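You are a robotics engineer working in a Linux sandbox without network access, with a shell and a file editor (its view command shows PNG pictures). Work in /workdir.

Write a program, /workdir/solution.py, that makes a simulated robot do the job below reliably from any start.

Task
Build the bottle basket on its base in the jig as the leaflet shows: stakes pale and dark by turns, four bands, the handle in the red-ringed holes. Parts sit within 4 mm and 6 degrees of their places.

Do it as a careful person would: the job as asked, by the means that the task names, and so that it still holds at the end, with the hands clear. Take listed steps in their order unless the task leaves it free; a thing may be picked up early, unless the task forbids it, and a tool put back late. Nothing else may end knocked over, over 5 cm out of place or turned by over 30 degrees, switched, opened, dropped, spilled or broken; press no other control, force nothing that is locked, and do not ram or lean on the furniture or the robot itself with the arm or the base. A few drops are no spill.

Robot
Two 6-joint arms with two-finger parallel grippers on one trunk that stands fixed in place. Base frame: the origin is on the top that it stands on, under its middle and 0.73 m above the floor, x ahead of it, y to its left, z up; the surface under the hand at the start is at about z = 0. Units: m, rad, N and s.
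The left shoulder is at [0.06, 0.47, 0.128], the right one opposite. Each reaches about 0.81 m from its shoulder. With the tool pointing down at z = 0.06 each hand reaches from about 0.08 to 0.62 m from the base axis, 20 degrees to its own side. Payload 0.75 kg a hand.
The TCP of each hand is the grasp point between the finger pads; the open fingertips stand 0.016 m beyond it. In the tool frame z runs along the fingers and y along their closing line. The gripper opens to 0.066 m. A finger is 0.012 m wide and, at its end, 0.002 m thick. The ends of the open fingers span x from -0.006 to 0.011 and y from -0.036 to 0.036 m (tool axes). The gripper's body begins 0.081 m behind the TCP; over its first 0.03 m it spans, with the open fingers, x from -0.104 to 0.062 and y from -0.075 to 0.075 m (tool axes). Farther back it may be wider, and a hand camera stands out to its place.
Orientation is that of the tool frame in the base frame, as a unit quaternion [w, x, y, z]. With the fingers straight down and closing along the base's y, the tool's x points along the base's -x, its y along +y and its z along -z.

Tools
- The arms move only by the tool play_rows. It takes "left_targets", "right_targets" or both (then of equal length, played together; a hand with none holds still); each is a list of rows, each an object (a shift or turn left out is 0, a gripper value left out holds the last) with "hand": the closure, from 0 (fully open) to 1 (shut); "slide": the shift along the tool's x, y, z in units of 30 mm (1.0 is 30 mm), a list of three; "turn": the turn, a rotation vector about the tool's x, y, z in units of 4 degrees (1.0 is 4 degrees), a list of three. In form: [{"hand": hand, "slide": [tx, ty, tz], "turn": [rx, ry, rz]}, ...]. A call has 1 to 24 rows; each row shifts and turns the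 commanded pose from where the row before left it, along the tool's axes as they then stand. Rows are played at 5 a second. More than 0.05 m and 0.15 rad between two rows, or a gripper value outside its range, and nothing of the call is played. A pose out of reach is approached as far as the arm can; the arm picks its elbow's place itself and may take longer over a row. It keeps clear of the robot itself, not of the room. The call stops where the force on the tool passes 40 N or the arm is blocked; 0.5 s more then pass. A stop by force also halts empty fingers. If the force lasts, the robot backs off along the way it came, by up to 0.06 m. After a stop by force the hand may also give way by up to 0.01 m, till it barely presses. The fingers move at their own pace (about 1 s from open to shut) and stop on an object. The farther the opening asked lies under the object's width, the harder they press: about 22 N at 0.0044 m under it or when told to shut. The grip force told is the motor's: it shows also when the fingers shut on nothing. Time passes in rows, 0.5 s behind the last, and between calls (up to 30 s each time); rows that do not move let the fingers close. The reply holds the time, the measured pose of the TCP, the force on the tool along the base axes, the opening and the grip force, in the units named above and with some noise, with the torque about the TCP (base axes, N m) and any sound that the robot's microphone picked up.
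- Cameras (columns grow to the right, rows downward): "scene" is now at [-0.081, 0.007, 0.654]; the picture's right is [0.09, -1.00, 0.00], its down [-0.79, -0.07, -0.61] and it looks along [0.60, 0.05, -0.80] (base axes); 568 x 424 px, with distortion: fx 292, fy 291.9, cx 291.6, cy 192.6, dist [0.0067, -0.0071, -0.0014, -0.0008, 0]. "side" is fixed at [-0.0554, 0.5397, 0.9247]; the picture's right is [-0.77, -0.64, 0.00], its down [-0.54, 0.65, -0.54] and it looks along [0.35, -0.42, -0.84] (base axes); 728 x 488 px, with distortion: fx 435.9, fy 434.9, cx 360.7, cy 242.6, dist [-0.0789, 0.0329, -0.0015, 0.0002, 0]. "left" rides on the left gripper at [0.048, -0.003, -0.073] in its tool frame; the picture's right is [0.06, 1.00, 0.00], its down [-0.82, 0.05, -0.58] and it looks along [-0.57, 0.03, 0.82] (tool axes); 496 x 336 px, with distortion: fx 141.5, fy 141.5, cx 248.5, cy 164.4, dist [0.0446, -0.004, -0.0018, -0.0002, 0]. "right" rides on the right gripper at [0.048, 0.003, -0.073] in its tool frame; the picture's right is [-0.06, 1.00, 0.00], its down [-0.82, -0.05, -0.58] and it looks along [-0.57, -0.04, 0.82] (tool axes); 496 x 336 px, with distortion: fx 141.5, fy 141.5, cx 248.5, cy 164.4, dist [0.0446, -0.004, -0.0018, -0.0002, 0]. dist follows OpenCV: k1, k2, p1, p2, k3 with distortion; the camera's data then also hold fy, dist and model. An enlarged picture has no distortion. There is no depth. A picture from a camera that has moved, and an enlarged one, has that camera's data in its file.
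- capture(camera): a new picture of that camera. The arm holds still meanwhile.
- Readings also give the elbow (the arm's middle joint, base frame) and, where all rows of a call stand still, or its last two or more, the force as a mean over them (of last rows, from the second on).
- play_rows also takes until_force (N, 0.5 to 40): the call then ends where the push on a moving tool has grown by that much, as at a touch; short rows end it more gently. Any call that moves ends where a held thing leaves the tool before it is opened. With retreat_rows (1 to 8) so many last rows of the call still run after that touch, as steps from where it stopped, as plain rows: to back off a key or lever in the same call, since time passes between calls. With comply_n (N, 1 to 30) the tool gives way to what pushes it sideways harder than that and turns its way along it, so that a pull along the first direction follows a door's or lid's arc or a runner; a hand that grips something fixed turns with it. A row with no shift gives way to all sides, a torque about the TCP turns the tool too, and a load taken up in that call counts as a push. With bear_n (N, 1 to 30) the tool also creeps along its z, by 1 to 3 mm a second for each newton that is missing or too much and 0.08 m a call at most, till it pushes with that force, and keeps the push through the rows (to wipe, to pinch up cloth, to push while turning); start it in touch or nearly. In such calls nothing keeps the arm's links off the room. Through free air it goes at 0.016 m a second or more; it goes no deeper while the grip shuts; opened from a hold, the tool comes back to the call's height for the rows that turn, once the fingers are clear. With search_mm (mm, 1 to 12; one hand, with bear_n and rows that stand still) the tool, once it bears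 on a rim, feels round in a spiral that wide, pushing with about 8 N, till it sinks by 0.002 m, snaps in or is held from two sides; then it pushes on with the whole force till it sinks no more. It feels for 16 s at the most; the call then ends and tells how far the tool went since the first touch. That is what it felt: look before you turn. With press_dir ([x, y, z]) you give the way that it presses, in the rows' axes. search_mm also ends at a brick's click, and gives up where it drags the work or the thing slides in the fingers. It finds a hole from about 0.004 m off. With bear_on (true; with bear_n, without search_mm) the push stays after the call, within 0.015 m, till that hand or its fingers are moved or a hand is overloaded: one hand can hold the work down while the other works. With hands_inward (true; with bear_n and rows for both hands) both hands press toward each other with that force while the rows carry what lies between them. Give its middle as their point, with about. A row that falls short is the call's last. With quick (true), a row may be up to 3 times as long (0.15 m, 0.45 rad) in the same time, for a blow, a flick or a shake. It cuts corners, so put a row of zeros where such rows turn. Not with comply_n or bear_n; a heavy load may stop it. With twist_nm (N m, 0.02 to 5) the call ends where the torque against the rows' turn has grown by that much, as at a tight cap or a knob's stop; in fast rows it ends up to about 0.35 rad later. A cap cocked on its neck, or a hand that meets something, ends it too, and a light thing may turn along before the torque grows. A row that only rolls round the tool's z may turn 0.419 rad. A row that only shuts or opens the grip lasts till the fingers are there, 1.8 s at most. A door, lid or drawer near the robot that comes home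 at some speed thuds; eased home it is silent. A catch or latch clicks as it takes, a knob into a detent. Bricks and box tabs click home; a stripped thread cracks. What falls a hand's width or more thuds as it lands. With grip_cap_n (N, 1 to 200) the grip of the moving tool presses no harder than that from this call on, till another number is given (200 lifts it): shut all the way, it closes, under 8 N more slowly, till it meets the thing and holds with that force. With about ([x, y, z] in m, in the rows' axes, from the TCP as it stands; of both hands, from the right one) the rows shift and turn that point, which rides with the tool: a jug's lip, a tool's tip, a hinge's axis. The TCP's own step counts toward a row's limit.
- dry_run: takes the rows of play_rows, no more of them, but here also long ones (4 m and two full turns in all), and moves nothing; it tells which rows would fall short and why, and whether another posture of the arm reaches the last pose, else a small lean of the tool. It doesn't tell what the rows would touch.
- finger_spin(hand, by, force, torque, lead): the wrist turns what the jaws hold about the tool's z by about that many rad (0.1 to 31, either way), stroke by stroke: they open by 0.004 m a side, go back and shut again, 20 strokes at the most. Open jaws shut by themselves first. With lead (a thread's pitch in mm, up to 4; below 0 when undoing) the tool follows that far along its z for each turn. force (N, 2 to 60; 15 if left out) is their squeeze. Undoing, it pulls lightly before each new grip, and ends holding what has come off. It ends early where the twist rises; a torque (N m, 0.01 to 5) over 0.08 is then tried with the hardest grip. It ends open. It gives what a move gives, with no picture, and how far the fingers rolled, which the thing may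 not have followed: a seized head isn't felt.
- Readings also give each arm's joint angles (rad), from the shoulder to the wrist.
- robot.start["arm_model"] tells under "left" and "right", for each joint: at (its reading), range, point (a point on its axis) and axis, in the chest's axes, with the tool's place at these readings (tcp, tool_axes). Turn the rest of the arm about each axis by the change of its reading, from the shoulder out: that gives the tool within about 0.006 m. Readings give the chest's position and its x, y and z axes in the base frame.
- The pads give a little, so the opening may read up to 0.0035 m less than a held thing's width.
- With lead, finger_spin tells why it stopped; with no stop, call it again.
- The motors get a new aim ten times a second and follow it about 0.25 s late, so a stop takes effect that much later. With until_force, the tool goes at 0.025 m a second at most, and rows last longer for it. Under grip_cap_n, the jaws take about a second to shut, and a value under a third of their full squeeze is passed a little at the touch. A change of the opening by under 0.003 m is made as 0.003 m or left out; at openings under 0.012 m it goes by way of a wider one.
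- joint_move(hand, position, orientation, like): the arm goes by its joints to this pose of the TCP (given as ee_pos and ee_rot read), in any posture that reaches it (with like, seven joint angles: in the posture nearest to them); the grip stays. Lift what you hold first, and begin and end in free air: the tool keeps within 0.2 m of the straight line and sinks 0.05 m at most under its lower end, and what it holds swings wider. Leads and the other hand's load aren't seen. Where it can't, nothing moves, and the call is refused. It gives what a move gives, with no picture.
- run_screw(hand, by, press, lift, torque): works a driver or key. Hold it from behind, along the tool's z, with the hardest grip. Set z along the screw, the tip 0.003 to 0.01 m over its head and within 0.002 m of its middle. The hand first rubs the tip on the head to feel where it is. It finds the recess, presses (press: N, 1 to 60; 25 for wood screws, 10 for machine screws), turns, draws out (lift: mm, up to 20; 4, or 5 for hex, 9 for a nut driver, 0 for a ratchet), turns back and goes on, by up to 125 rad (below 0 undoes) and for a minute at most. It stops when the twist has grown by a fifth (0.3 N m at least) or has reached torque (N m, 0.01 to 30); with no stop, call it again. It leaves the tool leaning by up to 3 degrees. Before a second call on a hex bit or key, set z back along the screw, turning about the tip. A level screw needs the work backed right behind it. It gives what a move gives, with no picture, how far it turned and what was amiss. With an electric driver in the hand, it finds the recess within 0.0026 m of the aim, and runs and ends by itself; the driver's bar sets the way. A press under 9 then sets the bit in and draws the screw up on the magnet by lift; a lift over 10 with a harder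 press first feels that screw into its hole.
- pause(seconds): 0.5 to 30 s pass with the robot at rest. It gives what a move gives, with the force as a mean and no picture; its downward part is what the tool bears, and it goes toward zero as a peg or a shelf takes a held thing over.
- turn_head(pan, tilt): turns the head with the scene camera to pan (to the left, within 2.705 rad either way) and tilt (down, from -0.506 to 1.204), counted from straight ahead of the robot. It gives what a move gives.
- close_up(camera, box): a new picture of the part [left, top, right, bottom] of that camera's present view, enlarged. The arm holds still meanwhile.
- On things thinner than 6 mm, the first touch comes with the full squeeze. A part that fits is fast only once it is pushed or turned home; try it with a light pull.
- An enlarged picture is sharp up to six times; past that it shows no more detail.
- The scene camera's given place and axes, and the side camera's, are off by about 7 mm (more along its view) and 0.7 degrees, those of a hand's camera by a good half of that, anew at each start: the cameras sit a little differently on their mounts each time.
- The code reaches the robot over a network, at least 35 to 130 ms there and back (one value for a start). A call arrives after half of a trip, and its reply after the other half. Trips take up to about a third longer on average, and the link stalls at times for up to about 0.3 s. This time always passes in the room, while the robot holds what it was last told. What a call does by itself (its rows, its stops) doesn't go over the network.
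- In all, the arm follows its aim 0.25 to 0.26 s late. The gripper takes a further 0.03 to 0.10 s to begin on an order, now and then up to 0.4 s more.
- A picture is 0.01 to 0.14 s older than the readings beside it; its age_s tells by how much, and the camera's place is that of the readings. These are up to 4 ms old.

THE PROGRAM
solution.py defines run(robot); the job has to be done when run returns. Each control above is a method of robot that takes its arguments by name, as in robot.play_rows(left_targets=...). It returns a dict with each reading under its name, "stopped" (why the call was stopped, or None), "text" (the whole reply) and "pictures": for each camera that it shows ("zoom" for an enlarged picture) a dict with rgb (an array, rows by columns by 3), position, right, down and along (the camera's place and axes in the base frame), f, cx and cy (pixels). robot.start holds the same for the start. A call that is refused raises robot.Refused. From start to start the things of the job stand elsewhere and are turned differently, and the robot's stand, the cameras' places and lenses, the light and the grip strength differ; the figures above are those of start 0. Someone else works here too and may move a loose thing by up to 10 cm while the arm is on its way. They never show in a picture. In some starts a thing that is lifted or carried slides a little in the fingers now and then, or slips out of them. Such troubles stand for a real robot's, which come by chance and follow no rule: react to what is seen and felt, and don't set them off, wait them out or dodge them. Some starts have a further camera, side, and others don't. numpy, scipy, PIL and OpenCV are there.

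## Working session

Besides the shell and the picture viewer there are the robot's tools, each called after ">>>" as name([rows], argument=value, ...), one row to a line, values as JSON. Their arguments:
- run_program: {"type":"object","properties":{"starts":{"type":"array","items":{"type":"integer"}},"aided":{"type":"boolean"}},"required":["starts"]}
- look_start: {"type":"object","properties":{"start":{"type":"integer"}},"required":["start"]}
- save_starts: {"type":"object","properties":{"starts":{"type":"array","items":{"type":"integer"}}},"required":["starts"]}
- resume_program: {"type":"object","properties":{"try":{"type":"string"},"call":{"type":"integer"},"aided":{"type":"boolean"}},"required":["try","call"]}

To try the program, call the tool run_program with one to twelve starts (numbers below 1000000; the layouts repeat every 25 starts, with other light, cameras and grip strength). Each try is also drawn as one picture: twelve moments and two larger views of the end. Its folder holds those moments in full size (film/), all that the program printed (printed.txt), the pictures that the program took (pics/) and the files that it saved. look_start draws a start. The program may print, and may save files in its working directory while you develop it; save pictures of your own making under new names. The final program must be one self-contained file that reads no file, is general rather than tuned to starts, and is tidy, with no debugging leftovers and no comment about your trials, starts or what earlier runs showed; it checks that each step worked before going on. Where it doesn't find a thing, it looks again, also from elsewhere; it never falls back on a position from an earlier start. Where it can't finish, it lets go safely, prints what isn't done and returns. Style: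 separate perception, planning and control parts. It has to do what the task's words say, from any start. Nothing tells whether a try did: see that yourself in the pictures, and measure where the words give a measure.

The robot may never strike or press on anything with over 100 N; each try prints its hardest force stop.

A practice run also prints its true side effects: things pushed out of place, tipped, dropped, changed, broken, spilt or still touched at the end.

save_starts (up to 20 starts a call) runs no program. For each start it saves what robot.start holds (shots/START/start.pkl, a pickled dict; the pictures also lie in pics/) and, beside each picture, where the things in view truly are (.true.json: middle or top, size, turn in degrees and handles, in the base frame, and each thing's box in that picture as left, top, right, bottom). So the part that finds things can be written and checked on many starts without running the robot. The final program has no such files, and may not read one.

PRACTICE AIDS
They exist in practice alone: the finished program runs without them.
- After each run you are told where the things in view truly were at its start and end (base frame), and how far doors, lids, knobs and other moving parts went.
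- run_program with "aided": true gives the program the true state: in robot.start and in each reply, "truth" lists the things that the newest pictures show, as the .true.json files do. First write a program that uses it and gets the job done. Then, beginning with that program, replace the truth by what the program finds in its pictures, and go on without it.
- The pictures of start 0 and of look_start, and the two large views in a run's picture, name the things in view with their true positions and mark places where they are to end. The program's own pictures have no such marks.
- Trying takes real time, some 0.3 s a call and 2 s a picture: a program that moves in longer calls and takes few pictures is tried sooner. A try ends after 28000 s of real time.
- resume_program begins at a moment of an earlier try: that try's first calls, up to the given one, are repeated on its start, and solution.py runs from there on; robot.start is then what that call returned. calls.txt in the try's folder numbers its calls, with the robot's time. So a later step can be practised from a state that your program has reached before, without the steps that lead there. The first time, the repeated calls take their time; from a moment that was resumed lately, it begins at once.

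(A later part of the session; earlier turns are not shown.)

```bash
cd /workdir && for s in 10 7; do echo == $s; grep -v "^tops\|^$" runs/027_start$s/notes.txt | sed -n '10,200p' | sed 's/racked.*op [0-9.]* //; s/held \[[^ ]* [^ ]* /h[/g; s/\] \[0\.[0-9]* 0\.[0-9]* 0\.[0-9]*\] [0-9.]* /] /g; s/slid.*//' | grep -v "seated\|lying\|black\|striped\| red" | cut -c1-330; done
```

```text
== 10
60 dark 14 (8 0.8) h[-0.6 0.8 1.6 -0.6] lu 85 [-0.8 0.8 4.5] [0.1 0.6 -2.8] 
91 dark 12 (8 0.5) h[-1.2 1.6 0.7 -1.2] lu 121 [-0.6 0.5 0.6] [1.1 -0.0 -0.8] MISS
    (9 0.2) h[-0.2 0.0 0.3 -0.2] lu 131 [-0.0 -0.5 3.6] [-0.9 0.2 -6.6] 
137 dark 2 (8 0.1) h[-0.3 2.4 0.2 -0.3] lu 162 [-0.5 0.5 2.9] [-0.7 -0.6 -6.8] 
168 dark 10 (7 0.2) h[-1.3 2.3 0.2 -1.3] lu 203 [0.6 -0.3 4.1] [2.1 1.0 -0.7] MISS
    (7 0.1) h[0.2 -0.1 0.2 0.2] lu 213 [0.7 0.2 4.6] [1.8 0.3 -1.0] MISS
    (6 0.2) h[-0.2 0.3 -0.1 -0.2] lu 223 [1.0 0.2 5.5] [1.9 -0.4 -1.1] MISS
    (7 0.3) h[0.1 -0.4 0.1 0.1] lu 233 [-0.4 -0.5 4.0] [1.2 0.1 -0.9] MISS
    (7 0.1) h[0.2 -0.3 0.1 0.2] lu 248 [0.6 0.5 5.9] [0.4 0.4 -2.7] 
254 dark 4 (5 0.2) h[-0.8 2.4 0.3 -0.8] lu 274 [-0.1 -0.4 3.4] [3.0 -1.3 -0.5] MISS
    (5 0.2) h[-0.0 -1.6 0.3 -0.0] lu 284 [0.3 -0.5 5.7] [1.5 -0.3 -0.5] MISS
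    (5 0.3) h[0.1 0.1 -0.2 0.1] lu 309 [0.4 0.6 6.7] [4.5 0.0 -0.9] MISS
    (5 0.4) h[0.2 -2.7 0.1 0.2] lu 319 [-0.6 0.4 5.4] [3.7 0.1 -0.4] MISS
    (5 0.2) h[0.3 -2.3 -0.4 0.3] lu 359 [-0.4 -0.6 6.6] [1.7 -0.4 -0.4] MISS
    (5 0.3) h[-0.0 0.6 0.4 -0.0] lu 369 [-0.5 0.1 3.1] [2.2 0.5 -0.4] MISS
    (5 0.2) h[0.1 0.1 0.0 0.1] lu 384 [0.3 0.4 6.0] [1.9 0.1 -0.3] MISS
    (5 0.1) h[0.1 -0.9 0.0 0.1] lu 394 [-0.5 -0.7 4.4] [0.7 0.1 -2.6] 
    (5 0.6) h[0.0 -0.9 0.0 0.0] lu 406 [0.7 -0.2 7.6] [4.0 0.0 -0.2] MISS
    (5 0.3) h[0.3 -1.9 -0.1 0.3] lu 416 [0.4 0.3 7.1] [3.1 1.0 -0.0] MISS
    (5 0.2) h[0.1 -1.1 -0.2 0.1] lu 431 [0.4 -0.9 6.7] [2.8 -0.4 -0.0] MISS
    (5 0.3) h[0.2 -2.0 -0.3 0.2] lu 451 [-0.7 0.4 2.5] [5.1 -1.4 0.2] MISS
    (5 0.0) h[-1.0 -1.5 0.3 -1.0] lu 466 [0.1 -0.4 6.8] [0.6 -0.0 -3.2] 
472 dark 6 (5 0.2) h[-0.8 1.7 0.0 -0.8] lu 492 [0.7 -0.0 5.6] [2.6 0.0 -0.7] MISS
    (5 0.1) h[0.2 -2.2 -0.1 0.2] lu 502 [0.5 -0.7 5.5] [2.8 0.6 -0.2] MISS
    (5 0.1) h[0.1 -1.2 0.1 0.1] lu 512 [0.8 0.5 8.1] [3.3 2.3 -0.6] MISS
    (5 0.1) h[0.3 -2.1 0.2 0.3] lu 527 [0.1 -0.1 5.4] [3.9 -0.4 -0.3] MISS
    (6 0.3) h[0.0 -1.3 -0.0 0.0] lu 542 [0.7 0.4 4.1] [0.4 0.1 -5.5] 
rack pale [-3.0 -6.0 0.0] 0.62
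553 pale 9 (6 0.1) h[0.4 4.0 0.7 0.5] lu 573 [0.2 0.3 4.1] [1.1 -0.1 -2.0] MISS
    (6 0.4) h[0.1 2.5 -0.3 0.1] lu 583 [0.9 -0.2 5.2] [1.3 -1.0 -4.6] 
589 pale 11 (3 0.6) h[0.4 2.8 0.2 0.5] lu 624 [0.4 -1.0 6.3] [0.7 -0.1 -5.0] 
630 pale 7 (4 0.3) h[0.9 2.9 -0.0 0.9] lu 660 [1.2 -0.3 7.2] [-0.2 -0.8 -5.5] 
666 pale 13 (3 0.5) h[1.1 3.3 0.0 1.1] lu 686 [0.6 0.4 4.6] [0.6 -0.9 -4.2] 
692 pale 5 (2 0.3) h[1.0 3.2 0.0 1.0] lu 712 [-0.0 -0.0 3.7] [1.7 -0.3 -4.8] 
718 pale 15 (1 0.2) h[1.0 4.0 0.7 1.0] lu 743 [1.0 -0.2 5.7] [0.9 -0.6 -4.3] 
749 pale 3 (1 0.2) h[1.1 0.3 0.0 1.1] lu 769 [-0.6 -0.4 4.0] [-0.2 -0.9 -4.8] 
775 pale 1 (1 0.1) h[1.2 3.5 0.1 1.3] lu 800 [-0.4 0.2 4.1] [-0.0 -1.2 -5.0] 
nudge right [0.5 -0.3 1.5] 
nudge left [0.1 0.3 -0.7] 
1004 handle standing [8.8 0.2 -0.8] [0.69 0.68 0.66 0.54] 2.72 op 5.50 h[1.9 -1.2 3.0 1.9 -1.2 6.7 2.2] [0.54 0.63 0.59 0.74 0.15 0.46 0.29] 2.06 AGAIN h[1.5 -1.7 3.5 1.5 -1.7 6.0 1.6] [0.55 0.63 0.58 0.73 0.20 0.43 0.24] 2.00 AGAIN h[2.3 -1.6 3.4 2.3 -1.6 6.2 2.3] [0.54 0.62 0.58 0.75 0.29 0.42 0.30] 2.14 AGAIN h[2.2 -1.3 2.9 2
== 7
60 dark 14 (10 0.5) h[-0.4 2.0 0.7 -0.3] lu 95 [-0.5 -1.2 5.3] [-0.1 -0.5 -2.9] 
    (9 1.0) h[-0.1 -0.9 -0.2 -0.1] lu 107 [0.4 -0.9 6.1] [0.6 -0.1 -3.0] 
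113 dark 12 (8 1.8) h[-0.2 5.0 1.1 -0.2] lu 133 [-0.9 -0.3 1.9] [0.7 0.2 -3.2] 
139 dark 2 (8 0.6) h[-0.2 3.6 0.4 -0.1] lu 164 [-0.0 -0.2 4.8] [-0.2 -0.4 -3.4] 
170 dark 10 (7 0.5) h[-0.2 2.6 0.4 -0.2] lu 190 [0.3 0.9 5.3] [3.3 1.9 -0.5] MISS
    (6 0.8) h[0.1 -1.2 0.6 0.1] lu 210 [0.9 0.7 6.2] [-0.4 0.8 -4.1] 
216 dark 4 (6 0.3) h[-0.4 3.3 0.0 -0.4] lu 251 [0.6 -0.7 3.1] [2.6 -0.7 -0.6] MISS
    (5 0.5) h[-0.3 0.3 0.2 -0.3] lu 261 [0.8 -0.6 6.5] [1.3 -0.7 -0.8] MISS
    (5 0.2) h[-0.0 0.4 0.2 -0.0] lu 271 [0.1 -0.1 7.8] [1.2 0.0 -0.7] MISS
    (6 0.6) h[0.1 0.0 -0.4 0.1] lu 286 [-0.0 -0.0 4.7] [4.6 0.1 -0.5] MISS
    (5 0.4) h[0.2 -2.5 0.6 0.3] lu 311 [-0.0 0.4 6.0] [2.8 0.2 -0.6] MISS
    (6 0.1) h[0.1 0.2 -0.3 0.1] lu 321 [-0.3 0.7 4.9] [4.1 1.2 -0.4] MISS
    (5 0.1) h[0.3 -0.9 -0.1 0.3] lu 351 [-0.9 -0.5 5.2] [3.7 -0.8 -0.0] MISS
    (6 0.2) h[-0.0 -1.9 0.2 -0.0] lu 361 [0.7 -0.3 5.9] [-0.3 0.5 -3.5] 
367 dark 6 (6 0.2) h[-0.0 4.1 0.2 0.0] lu 397 [-0.3 -0.2 4.2] [2.5 -2.0 -0.6] MISS
    (6 0.4) h[0.4 -1.7 -0.1 0.4] lu 407 [0.2 0.9 7.0] [5.3 0.2 -0.5] MISS
    (6 0.3) h[0.2 -2.9 0.2 0.2] lu 427 [-0.6 0.2 4.4] [6.7 0.2 -0.3] MISS
    (6 0.1) h[0.5 -4.5 0.1 0.5] lu 437 [1.0 -0.0 5.6] [4.9 0.7 0.1] MISS
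    (5 0.1) h[0.2 -3.0 -0.2 0.2] lu 452 [-0.1 -0.2 4.8] [2.0 -1.3 0.7] MISS
    (6 0.5) h[0.2 0.2 -0.0 0.2] lu 462 [0.5 0.6 3.7] [3.9 -0.3 0.3] MISS
    (6 0.5) h[0.1 -2.2 0.5 0.1] lu 492 [0.2 -1.4 5.7] [4.8 -1.3 0.5] MISS
    (6 0.4) h[0.3 -3.1 -0.3 0.3] lu 507 [0.1 0.2 6.7] [-1.0 -0.3 -4.4] 
rack pale [-2.0 -6.0 0.0] 0.58
518 pale 9 (5 0.8) h[0.7 1.1 0.4 0.7] lu 538 [0.2 -0.0 3.3] [-0.1 0.2 -3.8] 
544 pale 11 (2 1.0) h[0.9 2.6 -0.3 0.9] lu 574 [1.2 0.1 6.7] [1.6 0.7 -3.7] 
580 pale 7 (4 0.5) h[0.9 2.0 -0.3 0.9] lu 600 [0.0 -0.1 3.7] [-1.1 0.3 -2.9] 
606 pale 13 (3 0.3) h[1.1 1.5 -0.4 1.1] lu 631 [1.1 0.3 7.6] [-1.1 0.4 -6.6] 
637 pale 5 (2 0.7) h[-0.4 2.4 -0.3 -0.4] lu 672 [-0.7 -0.6 1.8] [0.3 -0.9 -6.3] 
678 pale 15 (1 0.2) h[0.3 3.3 0.8 0.4] lu 703 [-0.8 -0.4 1.5] [0.7 -1.2 -4.5] 
709 pale 3 (1 0.5) h[0.5 2.2 -0.8 0.5] lu 734 [0.2 0.7 1.8] [0.5 -0.1 -5.3] 
740 pale 1 (1 0.9) h[0.0 2.4 -0.3 0.0] lu 760 [0.6 -0.2 3.2] [0.7 1.3 -5.4] 
nudge left [0.2 0.1 2.4] 
965 handle standing [7.3 -2.0 0.5] [0.72 0.71 0.65 0.52] 4.12 op 5.80 h[-1.5 2.5 0.2 -1.4 2.5 -0.4 2.1] [0.55 0.65 0.62 0.74 0.77 0.70 0.82] 2.84 AGAIN h[-1.7 2.6 0.2 -1.6 2.5 -0.3 1.9] [0.56 0.63 0.61 0.75 0.75 0.75 0.74] 2.35 h[2.0 -1.1 0.7 2.0 -1.1 0.3 1.4] [0.62 0.67 0.72 0.67 0.76 0.61 0.77] 1.80 AGAIN h[1.5 -0.8 0.8 1.5 -0
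    ledge lu 1001 [-0.6 0.6 1.3 -0.6 0.8 0.8] [-1.0 0.4 -4.8 -1.0 0.8 -5.2] seen [-9.7 -10.1] [0.56 0.63] 
    ledge lu 1010 [-0.5 -1.0 5.2 -0.5 -0.7 5.4] [0.3 -0.6 -4.7 0.3 -1.1 -4.3] seen [-9.2 -9.1] [0.52 0.62] 
    ledge lu 1019 [-0.8 0.5 1.8 -0.8 0.1 1.4] [1.2 -0.4 -4.3 1.2 -0.3 -4.1] seen [-11.5 -12.0] [0.55 0.62] 
    ledge lu 1028 [-0.0 -0.3 1.6 0.0 0.2 1.6] [0.2 -0.2 -6.2 0.2 0.1 -5.8] seen [-7.3 -7.5] [0.55 0.57] 
    ledge lu 1042 [1.0 -0.8 7.4 1.0 -0.3 8.1] [1.8 -2.3 -1.8 1.8 -2.0 -1.1] lu 1049 [-0.0 0.8 4.5 -0.0 1.0 4.8] [1.0 0.7 -2.5 1.0 0.3 -1.6] MISS
    h[2.2 -2.4 2.2 2.2 -3.0 14.3 0.8] [0.61 0.63 0.76 0.70 0.76 0.55 0.73] 2.11 AGAIN h[2.0 -2.2 2.4 2.1 -2.8 14.2 0.7] [0.59 0.62 0.75 0.73 0.78 0.63 0.73] 2.40 
    ledge lu 1063 [-0.4 0.9 3.9 -0.4 0.9 3.7] [-1.0 0.6 -6.7 -1.0 0.8 -6.7] seen [-8.9 -8.7] [0.55 0.61] 
    ledge lu 1072 [-1.0 0.4 1.8 -1.0 0.2 1.4] [-1.8 -1.2 -8.6 -1.8 -1.3 -9.6] seen [-9.8 -9.5] [0.55 0.64] 
    ledge lu 1081 [0.5 0.1 5.0 0.5 0.5 5.2] [0.7 -0.5 -3.5 0.7 0.1 -3.3] seen [-7.1 -6.6] [0.62 0.67] 
    ledge lu 1095 [-0.2 1.1 3.8 -0.2 1.1 3.8] [0.7 0.4 -4.4 0.7 0.6 -4.0] seen [-7.0 -6.3] [0.63 0.55] 
    ledge lu 1104 [-0.2 -0.3 5.5 -0.2 -0.4 5.6] [3.9 -3.9 -0.2 3.9 -3.8 1.3] lu 1116 [0.3 -1.1 8.2 0.3 -1.2 8.7] [1.1 -0.7 -3.7 1.1 -1.3 -3.1] seen [-6.5 -5.7] [0.59 0.53] 
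check [0.1 -6.0 -0.1 0.1 -8.5 -0.1] [0.52 0.68 0.61] 1.56
crown left
check [0.0 -1.5 0.0 0.0 -1.4 0.0] [0.57 0.63 0.59] 0.90
```

```bash
cd /workdir && wc -l src/*.py && cat d.sh && cat src/10_geometry.py src/20_calibration.py
```

```text
  260 src/10_geometry.py
   89 src/20_calibration.py
  125 src/30_perception_base.py
  299 src/32_perception_rods.py
   88 src/34_perception_bands.py
  326 src/40_planning.py
  283 src/50_control.py
  626 src/60_job.py
 2096 total
# sh d.sh [run call]
cat src/[1-6]*.py dev_rec.py > solution.py
if [ -n "$1" ]; then echo "RESUME = ('$1', $2)" >> solution.py; else echo "RESUME = None" >> solution.py; fi
python3 -m pyflakes solution.py 2>/dev/null | head; python3 -c "import ast;ast.parse(open('solution.py').read())"
"""Builds the bottle basket in the leaflet's order: dark stakes, pale stakes, four bands, handle.

The head camera finds the parts. Each arm then learns its own errors by looking at the holes of
the base, and every part is measured in the fingers before it is set down.

Parts of this file: dimensions, geometry, calibration, perception, planning, control, the job.
Poses are 4 x 4 matrices, in metres, in a frame whose z = 0 is the table.
"""
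import itertools
from dataclasses import dataclass
from functools import partial

import cv2
import numpy as np
from scipy import ndimage
from scipy.optimize import least_squares
from scipy.spatial.transform import Rotation

# ======================================================================================
# Dimensions of the kit
# ======================================================================================

BASE_TOP = 0.026
BASE_RADIUS = 0.070
HOLE_CIRCLE = 0.058
HOLE_RADIUS = 0.0039
HOLE_PLANE = 0.0253             # where a bore begins, under its chamfer
HOLE_COUNT = 16
HANDLE_HOLES = (0, 8)           # the red-ringed ones
HOLE_FLOOR = 0.010
JIG_RADIUS = 0.125              # to its corners

STAKE_RADIUS = 0.0035           # the handle is made of the same rod
STAKE_LENGTH = 0.126
STAKE_TOP = HOLE_FLOOR + STAKE_LENGTH
STAKE_HOLES = {"dark": (2, 4, 6, 10, 12, 14), "pale": (1, 3, 5, 7, 9, 11, 13, 15)}
TAPER_LENGTH = 0.004
TAPER_WIDTH = 0.0015
RACK_TOP = 0.024
RACK_FLOOR = 0.006
RACK_PITCH = (0.040, 0.034)

BAND_RADIUS = 0.065             # to the middle of the wall
BAND_WALL = 0.003
BAND_OUTSIDE = BAND_RADIUS + BAND_WALL / 2
BAND_HEIGHT = 0.024
BAND_ORDER = ("black", "striped", "striped", "red")

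LEG_LENGTH = 0.135              # of the handle, up to its half-round arch
HANDLE_SPAN = 2 * HOLE_CIRCLE
BLOCK_TOP = 0.034

UP = np.array([0.0, 0.0, 1.0])


# ======================================================================================
# Geometry
# ======================================================================================

def unit(v):
    v = np.asarray(v, float)
    return v / np.linalg.norm(v, axis=-1, keepdims=True)


def turn(vector):
    """The rotation matrix of a rotation vector."""
    return cv2.Rodrigues(np.asarray(vector, float).reshape(3, 1))[0]


def turn_vector(matrix):
    return Rotation.from_matrix(matrix[:3, :3]).as_rotvec()


def pose(position=(0, 0, 0), rotation=None):
    result = np.eye(4)
    result[:3, 3] = position
    if rotation is not None:
        result[:3, :3] = rotation
    return result


def small_pose(six):
    """The pose made of a shift and a rotation vector."""
    return pose(six[:3], turn(six[3:6]))


def inverse(frame):
    return pose(-frame[:3, :3].T @ frame[:3, 3], frame[:3, :3].T)


def apply(frame, points):
    return np.asarray(points, float) @ frame[:3, :3].T + frame[:3, 3]


def shifted(frame, by):
    return pose(frame[:3, 3] + by, frame[:3, :3])


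def blend(first, second, share):
    """The pose that lies this share of the way from the first pose to the second."""
    rotation = first[:3, :3] @ turn(share * turn_vector(first[:3, :3].T @ second[:3, :3]))
    return pose(first[:3, 3] + share * (second[:3, 3] - first[:3, 3]), rotation)


def heading(angle):
    """Level unit vectors at these angles from the x axis."""
    angle = np.asarray(angle, float)
    return np.stack([np.cos(angle), np.sin(angle), np.zeros_like(angle)], axis=-1)


def bearing(vector):
    return float(np.arctan2(vector[1], vector[0]))


def wrapped(angle):
    return (angle + np.pi) % (2 * np.pi) - np.pi


def at_height(points, z):
    points = np.array(points, float)
    points[..., 2] = z
    return points


def level(vector):
    return at_height(vector, 0.0)


def circle(centre, radius, count=24, start=0.0):
    return np.asarray(centre) + radius * heading(start + np.arange(count) * 2 * np.pi / count)


def leaning(azimuth, lean):
    """Tool axes: fingers down, then leant towards the azimuth, with the camera underneath."""
    return turn(azimuth * UP) @ turn([0, -lean, 0]) @ np.diag([-1.0, 1.0, -1.0])


def segment_distance(points, starts, ends):
    """Distances from points (n) to segments (m), as an n x m array."""
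    along = np.atleast_2d(ends) - np.atleast_2d(starts)
    offset = np.atleast_2d(points)[:, None] - np.atleast_2d(starts)
    share = np.clip((offset * along).sum(-1) / np.maximum((along * along).sum(-1), 1e-12), 0, 1)
    return np.linalg.norm(offset - share[..., None] * along, axis=-1)


SHARPEST_ZOOM = 6


class View:
    """A picture together with its lens and the pose of its camera."""

    def __init__(self, picture, frame=None):
        self.picture = picture
        self.height, self.width = picture["rgb"].shape[:2]
        self.focal = np.array([picture["f"], picture.get("fy", picture["f"])], float)
        self.middle = np.array([picture["cx"], picture["cy"]], float)
        self.distortion = np.asarray(picture.get("dist", np.zeros(5)), float)
        axes = np.stack([picture["right"], picture["down"], picture["along"]], axis=1)
        self.given = pose(picture["position"], Rotation.from_matrix(axes).as_matrix())
        self.frame = self.given if frame is None else frame

    def placed(self, frame):
        return View(self.picture, frame)

    @property
    def eye(self):
        return self.frame[:3, 3]

    def project(self, points, frame=None):
        local = apply(inverse(self.frame if frame is None else frame), points)
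        flat = local[..., :2] / np.maximum(local[..., 2:], 1e-3)
        if self.distortion.any():
            k1, k2, p1, p2, _ = self.distortion
            x, y = flat[..., 0], flat[..., 1]
            r2 = np.minimum(x * x + y * y, 6.0)
            gain = 1 + k1 * r2 + k2 * r2 * r2
            flat = np.stack([x * gain + 2 * p1 * x * y + p2 * (r2 + 2 * x * x),
                             y * gain + 2 * p2 * x * y + p1 * (r2 + 2 * y * y)], axis=-1)
        return flat * self.focal + self.middle

    def shows(self, points, margin=1.0):
        pixels = self.project(points)
        limit = np.array([self.width, self.height]) - 1 - margin
        return ((pixels >= margin) & (pixels <= limit)).all(-1)

    def colours(self, points):
        """The colours seen where these points lie (the border's, outside the picture)."""
        pixels = self.project(points).astype(np.float32)
        rows = pixels.reshape(-1, pixels.shape[-2], 2)
        image = self.picture["rgb"].astype(np.float32)
        parts = [cv2.remap(image, rows[i:i + 30000], None, cv2.INTER_LINEAR,
                           borderMode=cv2.BORDER_REPLICATE) for i in range(0, len(rows), 30000)]
        return np.concatenate(parts).reshape(pixels.shape[:-1] + (3,))

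    def box_around(self, points, margin):
        """A box inside the picture, of the picture's shape, that holds these points and a margin."""
        size = np.array([self.width, self.height], float)
        pixels = self.project(points)
        rim = self.focal * margin / np.linalg.norm(np.asarray(points) - self.eye, axis=1, keepdims=True)
        low, high = np.clip((pixels - rim).min(0), 0, size), np.clip((pixels + rim).max(0), 0, size)
        span = size * np.clip(((high - low) / size).max(), 1 / SHARPEST_ZOOM, 1.0)
        corner = np.clip((low + high - span) / 2, 0, size - span)
        return [float(v) for v in (*corner, *(corner + span))]


def level_grid(centre, half_width, step):
    """Points of a level square, indexed by x and then by y."""
    ticks = np.arange(-round(half_width / step), round(half_width / step) + 1) * step
    x, y = np.meshgrid(ticks, ticks, indexing="ij")
    return np.asarray(centre) + np.stack([x, y, np.zeros_like(x)], axis=-1)


class Kinematics:
    """An arm as its motors read it."""

    JOINTS = [0, 1, 3, 4, 5, 6]     # the third of the seven listed joints does not move

    def __init__(self, model, chest):
        self.rest = np.array(model["at"])[self.JOINTS]
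        self.limits = np.array(model["range"])[self.JOINTS]
        self.points = apply(chest, np.array(model["point"])[self.JOINTS])
        self.axes = unit(np.array(model["axis"])[self.JOINTS]) @ chest[:3, :3].T
        tool_axes = Rotation.from_matrix(np.array(model["tool_axes"]).T).as_matrix()
        self.tool = chest @ pose(model["tcp"], tool_axes)
        self.shoulder = self.points[1]

    def links(self, joints):
        """The motion of each link away from the rest posture."""
        motion, motions = np.eye(4), []
        for point, axis, angle in zip(self.points, self.axes, joints - self.rest):
            rotation = turn(axis * angle)
            motion = motion @ pose(point - rotation @ point, rotation)
            motions.append(motion)
        return np.array(motions)

    def forward(self, joints):
        return self.links(joints)[-1] @ self.tool

    def skeleton(self, joints):
        """Points on the six joint axes, those axes, and the tool pose."""
        links = self.links(joints)
        points = np.einsum("nij,nj->ni", links[:, :3, :3], self.points) + links[:, :3, 3]
        return points, np.einsum("nij,nj->ni", links[:, :3, :3], self.axes), links[-1] @ self.tool

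    def jacobian(self, joints, point=None):
        points, axes, tool = self.skeleton(joints)
        point = tool[:3, 3] if point is None else point
        return np.vstack([np.cross(axes, point - points).T, axes.T]), tool

    def solve(self, target, seed):
        """Joint angles near the seed that reach the target, or None."""
        joints = np.array(seed, float)
        for _ in range(40):
            jacobian, tool = self.jacobian(joints)
            error = np.r_[target[:3, 3] - tool[:3, 3], turn_vector(target[:3, :3] @ tool[:3, :3].T)]
            if np.abs(error).max() < 1e-6:
                return joints
            step = np.linalg.solve(jacobian.T @ jacobian + 1e-6 * np.eye(6), jacobian.T @ error)
            joints += step * min(1.0, 0.4 / np.abs(step).max())
        return None


# ======================================================================================
# Calibration
# ======================================================================================

MARK_NOISE = 0.00015            # of a hole's measured centre


def mark_errors(view, frame, marks, seen):
    """How far the marks lie from where they were seen, in units of the noise."""
    distance = np.linalg.norm(marks - view.eye, axis=1, keepdims=True)
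    error = (view.project(marks, frame) - view.project(seen)) / view.focal * distance / MARK_NOISE
    return softened(error.ravel())


def softened(error):
    """Errors rescaled so that far outliers weigh little in a least-squares fit."""
    return np.sign(error) * np.sqrt(9.0 * np.log1p(error * error / 9.0))


class ArmModel:
    """Where a hand and its camera truly are for given joint readings.

    The unknowns are the joints' zero errors, the sag of shoulder and elbow, the camera's seat
    and the place of the arm's stand. Each picture of known marks refines them.
    """

    PRIOR = np.r_[[0.02] * 3, [0.05] * 3, [0.02] * 2, [0.004] * 3, [0.008] * 3,
                  0.02, 0.02, 0.002, 0.003, 0.003, 0.01]
    PLAY = np.r_[[0.0003] * 3, [0.001] * 3]      # what is left unexplained in any one posture

    def __init__(self, kinematics, camera_seat):
        self.kinematics = kinematics
        self.camera_seat = camera_seat
        self.values = np.zeros(len(self.PRIOR))
        self.weight = np.diag(1 / self.PRIOR)    # square root of the information matrix
        self.play = np.zeros(6)
        self.middle = np.zeros(3)                # of the fingers' gap, which a pinched stake shows

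    def tool(self, joints, values=None, play=None):
        values = self.values if values is None else values
        points = self.kinematics.skeleton(joints)[0]
        levers = np.linalg.norm((points[4] - points[1:3])[:, :2], axis=1)
        bent = joints + values[:6]
        bent[1:3] += values[6:8] * (levers - (0.45, 0.3))
        stand = pose(self.kinematics.shoulder)
        placed = stand @ small_pose(values[14:20]) @ inverse(stand) @ self.kinematics.forward(bent)
        return placed @ small_pose(self.play if play is None else play) @ pose(self.middle)

    def seat(self, values=None):
        """The camera's pose in the tool frame."""
        return pose(-self.middle) @ self.camera_seat @ small_pose((self.values if values is None else values)[8:14])

    def joints_for(self, target, seed):
        """The readings at which the tool is truly at the target, or None."""
        joints = np.array(seed, float)
        for _ in range(3):
            wanted = self.kinematics.forward(joints) @ inverse(self.tool(joints)) @ target
            joints = self.kinematics.solve(wanted, joints)
            if joints is None:
                return None
        return joints

    def learn(self, joints, view, marks, seen, keep=True):
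        """Fits the model to marks seen by the hand camera; returns the corrected view."""
        count = len(self.values)

        def camera(x):
            return self.tool(joints, x[:count], x[count:]) @ self.seat(x[:count])

        def errors(x):
            return np.r_[self.weight @ (x[:count] - self.values), x[count:] / self.PLAY,
                         mark_errors(view, camera(x), marks, seen)]

        fit = least_squares(errors, np.r_[self.values, self.play], x_scale=0.001, max_nfev=30)
        if keep:
            covariance = np.linalg.inv(fit.jac.T @ fit.jac)[:count, :count]
            self.weight = np.linalg.cholesky(np.linalg.inv(covariance)).T
            self.values, self.play = fit.x[:count], fit.x[count:]
        return view.placed(camera(fit.x))


def fit_fixed_camera(view, marks, seen):
    """The view moved so that the marks appear where they were seen."""
    def errors(x):
        return np.r_[x / np.r_[[0.03] * 3, [0.012] * 3],
                     mark_errors(view, view.frame @ small_pose(x), marks, seen)]
    return view.placed(view.frame @ small_pose(least_squares(errors, np.zeros(6), x_scale=0.001).x))
```

```bash
cd /workdir && cat src/50_control.py
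```

```text
# ======================================================================================
# Control
# ======================================================================================

class Trouble(Exception):
    """A step of the job could not be done."""


class Link:
    """The robot and its newest readings."""

    def __init__(self, robot):
        self.robot = robot
        self.readings = robot.start

    def call(self, tool, **arguments):
        reply = getattr(self.robot, tool)(**arguments)
        if "left_ee_pos" in reply:
            self.readings = reply
        return reply

    def capture(self, camera):
        return View(self.call("capture", camera=camera)["pictures"][camera])

    def close_up(self, camera, box):
        return View(self.call("close_up", camera=camera, box=box)["pictures"]["zoom"])


@dataclass
class Load:
    """A part in the fingers."""
    name: str
    outline: np.ndarray         # points of it, in its own frame
    width: float                # where it is pinched
    origin: np.ndarray          # its frame where it was taken
    depth: float = 0.0          # how deep it stood in a holder there
    held: np.ndarray = None     # its frame in the tool frame


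class Arm:
    """Moves one arm to true poses, making up for its joints' friction and sag."""

    LAG = np.array([0.002, 0.009, 0.005, 0.002, 0.002, 0.005])      # behind the aim, after a move
    LEARNING = np.array([0.7, 0.5, 0.5, 0.25, 0.3, 0.25])           # share of an error that is made up for

    def __init__(self, link, side):
        self.link, self.side = link, side
        start = link.readings
        chest = pose(start["chest position"], np.array(start["chest axes"]).T)
        self.kinematics = Kinematics(start["arm_model"][side], chest)
        self.lens = View(start["pictures"][side])
        self.model = ArmModel(self.kinematics, inverse(self.read_pose()) @ self.lens.given)
        self.reach = Reach(self.model)
        self.joints = self.read_joints()
        self.aim = self.joints.copy()
        self.sag = np.array([0.0, 0.004, 0.0, 0.0, 0.003, 0.0])
        self.trend = np.zeros(6)
        self.sightings = 0                      # how many holes its model has learnt from
        self.load = None

    def reading(self, name):
        return self.link.readings[f"{self.side}_{name}"]

    def read_pose(self):
        w, x, y, z = self.reading("ee_rot")
        return pose(self.reading("ee_pos"), Rotation.from_quat([x, y, z, w]).as_matrix())

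    def read_joints(self):
        """The joint readings, sharpened by the finer reading of the tool's position."""
        joints = np.array(self.reading("joint angles"))[Kinematics.JOINTS]
        jacobian, tool = self.kinematics.jacobian(joints)
        read = self.read_pose()
        error = np.r_[read[:3, 3] - tool[:3, 3], turn_vector(read[:3, :3] @ tool[:3, :3].T)]
        weight = np.r_[[7.0] * 3, [0.7] * 3]
        rows = weight[:, None] * jacobian
        return joints + np.linalg.solve(rows.T @ rows + np.eye(6), rows.T @ (weight * error))

    @property
    def pose(self):
        return self.model.tool(self.joints)

    @property
    def opening(self):
        return self.reading("opening")

    @property
    def shape(self):
        """Points of the gripper and its load, in the tool frame."""
        hand = gripper_surface(self.opening)
        return hand if self.load is None else np.vstack([hand, apply(self.load.held, self.load.outline)])

    @property
    def carried(self):
        """The frame of its load."""
        return self.pose @ self.load.held

    def placing(self, frame):
        """The tool pose that has the load at this frame."""
        return frame @ inverse(self.load.held)

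    def play(self, aims):
        """Plays rows through these joint aims. Returns why the robot stopped, if it did."""
        frames = [self.kinematics.forward(aim) for aim in [self.aim, *aims]]
        rows = []
        for before, after in zip(frames, frames[1:]):
            step = inverse(before) @ after
            pieces = int(max(np.linalg.norm(step[:3, 3]) / 0.048, np.linalg.norm(turn_vector(step)) / 0.145)) + 1
            for piece in range(pieces):
                step = inverse(blend(before, after, piece / pieces)) @ blend(before, after, (piece + 1) / pieces)
                rows.append({"slide": (step[:3, 3] / 0.03).tolist(),
                             "turn": (np.degrees(turn_vector(step)) / 4).tolist()})
        for first in range(0, len(rows), 24):
            reply = self.link.call("play_rows", **{f"{self.side}_targets": rows[first:first + 24]})
            self.joints = self.read_joints()
            if reply["stopped"]:
                note("STOPPED", ncall(), reply["stopped"])  # dev
                self.aim = self.joints.copy()
                self.check_load()
                return reply["stopped"]
            if "out of reach" in reply["text"]:
                self.aim_here()
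                return "out of reach"
        self.aim = np.array(aims[-1])
        self.check_load()
        return None

    def aim_here(self):
        """Sets the commanded pose to the present one."""
        self.aim = self.joints.copy()
        self.link.call("joint_move", hand=self.side, position=self.reading("ee_pos"),
                       orientation=self.reading("ee_rot"), like=self.reading("joint angles"))
        self.joints = self.read_joints()

    def drive(self, postures, learning=0.25):
        """Goes through these postures in free air and learns from where the joints come to rest."""
        aims, before = [], self.joints
        for posture in postures:
            self.trend = np.clip(self.trend + (posture - before) / (0.7 * self.LAG + 0.002), -1, 1)
            aims.append(posture - self.sag + self.trend * self.LAG)
            before = posture
        stopped = self.play(aims)
        if stopped:
            raise Trouble(f"the {self.side} arm was stopped: {stopped}")
        self.sag = np.clip(self.sag + learning * (self.joints - postures[-1]), -0.03, 0.03)

    def travel(self, target, pillars):
        """Goes to a pose by a route that keeps the hand and its load clear of the pillars."""
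        goal = None if target is None else self.reach.posture(target)
        if goal is None:
            raise Trouble(f"a place is beyond the {self.side} arm's reach")
        route = self.reach.route(self.joints, goal, self.shape, pillars)
        if route is None:
            raise Trouble(f"the {self.side} arm's way is blocked")
        self.drive(route)

    def rise(self, by, step=0.02):
        """Goes up as straight as the arm's reach allows."""
        if self.reach.reaches(self.pose, (by,)):
            self.move(shifted(self.pose, by * UP), step)
        else:
            self.drive(self.reach.between(self.joints, self.reach.raised(self.joints, by), step))

    def move(self, target, step=0.02):
        """Goes to a pose in a straight line."""
        if target is None:
            raise Trouble(f"a place is beyond the {self.side} arm's reach")
        self.drive(self.line_to(target, step))

    def line_to(self, target, step):
        start, postures = self.pose, [self.joints]
        change = inverse(start) @ target
        count = int(max(np.linalg.norm(change[:3, 3]), np.linalg.norm(turn_vector(change)) / 4) / step) + 1
        for k in range(count):
            postures.append(self.model.joints_for(blend(start, target, (k + 1) / count), postures[-1]))
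            if postures[-1] is None:
                raise Trouble(f"a way leaves the {self.side} arm's reach")
        return postures[1:]

    def descend(self, target, heights, free=True):
        """Steps down to these heights over a pose. On such stairs the joints slide evenly.

        Where something may be in the way, the errors are not made up for, so that the push stays light.
        """
        for height in heights:
            self.drive(self.line_to(shifted(target, height * UP), 0.003), self.LEARNING if free else 0.0)

    def line_up(self, target, points, tolerance, tries=10):
        """Comes down to a pose, again and again till these points of the tool are over their places."""
        for attempt in range(tries):
            self.move(shifted(target, 0.016 * UP))
            self.descend(target, (0.012, 0.008, 0.004, 0.0))
            aside = level(apply(self.pose, points) - apply(target, points))
            if np.linalg.norm(aside, axis=-1).max() < tolerance * (1 + attempt / tries):
                return

    def pass_edge(self, target, points, tolerance=0.001):
        """Takes points of the load down past an edge, with which they are level at the target pose.

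        Tells whether the hand could go on.
        """
        self.line_up(shifted(target, 0.004 * UP), points, tolerance)
        note("lu", ncall(), mm(((apply(self.pose, points) - apply(target, points)) @ self.carried[:3, :3])), end=" ")  # dev
        self.descend(target, (-0.0015, -0.0055), free=False)
        note(mm(((apply(self.pose, points) - apply(target, points)) @ self.carried[:3, :3])), end=" ")  # dev
        if (apply(self.pose, points) - apply(target, points))[..., 2].max() > -0.002:
            return False
        self.descend(target, (-0.009,), free=False)
        return True

    def grip(self, opening):
        self.load = None
        rows = [{"hand": float(np.clip(1 - opening / FULL_OPENING, 0, 1))}]
        self.link.call("play_rows", **{f"{self.side}_targets": rows})
        self.joints = self.read_joints()

    def holds(self, width):
        """Whether the shut fingers stand as they do on a thing this thick. Their pads give a little."""
        return max(width - 0.0028, 0.0007) < self.opening < width + 0.0025

    def pinch(self, load, hold):
        """Comes down on a part and grips it. If it is not felt, opens and goes up again."""
        tool, opening = load.origin @ hold, self.opening
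        self.move(shifted(tool, 0.03 * UP))
        self.descend(tool, (0.022, 0.015, 0.009, 0.004, 0.0))
        self.grip(0.0)
        note("op", self.opening * 1e3, end=" ")  # dev
        if not self.holds(load.width):
            self.grip(opening)
            self.rise(0.036)
            return False
        self.load, load.held = load, inverse(self.pose) @ load.origin
        load.held[1, 3] -= apply(load.held, hold[:3, 3])[1]         # the fingers centre it
        return True

    def recentre(self, pinched):
        """Learns where the middle of the fingers' gap is from this point of the measured load."""
        aside = 0.5 * apply(self.load.held, pinched) * (0, 1, 0)
        self.model.middle += aside
        self.load.held = pose(-aside) @ self.load.held

    def check_load(self):
        if self.load is not None and not self.holds(self.load.width):
            name, self.load = self.load.name, None
            raise Trouble(f"the {name} has slipped from the fingers")

    def look(self, points, margin=0.0):
        """An enlarged picture of these points from the hand's camera, at its true pose."""
        box = self.lens.placed(self.pose @ self.model.seat()).box_around(points, margin)
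        view = self.link.close_up(self.side, box)
        joints = self.kinematics.solve(view.given @ inverse(self.model.camera_seat), self.joints)
        self.joints = self.joints if joints is None else joints
        return view.placed(self.pose @ self.model.seat())


class Head:
    """The head camera, with the correction of its mounting error."""

    def __init__(self, link):
        self.link = link
        self.correction = np.eye(4)
        self.lens = View(link.readings["pictures"]["scene"])
        self.target = None

    def corrected(self, view):
        return view.placed(view.given @ self.correction)

    def survey(self):
        self.lens = self.link.capture("scene")
        return self.corrected(self.lens)

    def look(self, points, margin=0.0):
        return self.corrected(self.link.close_up("scene", self.corrected(self.lens).box_around(points, margin)))

    def face(self, point):
        if np.array_equal(point, self.target):
            return
        ahead = point - self.lens.eye
        tilt = np.arctan2(-ahead[2], np.linalg.norm(ahead[:2]))
        self.link.call("turn_head", pan=bearing(ahead), tilt=float(np.clip(tilt, 0.0, 1.2)))
        self.target = point
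        self.survey()
```

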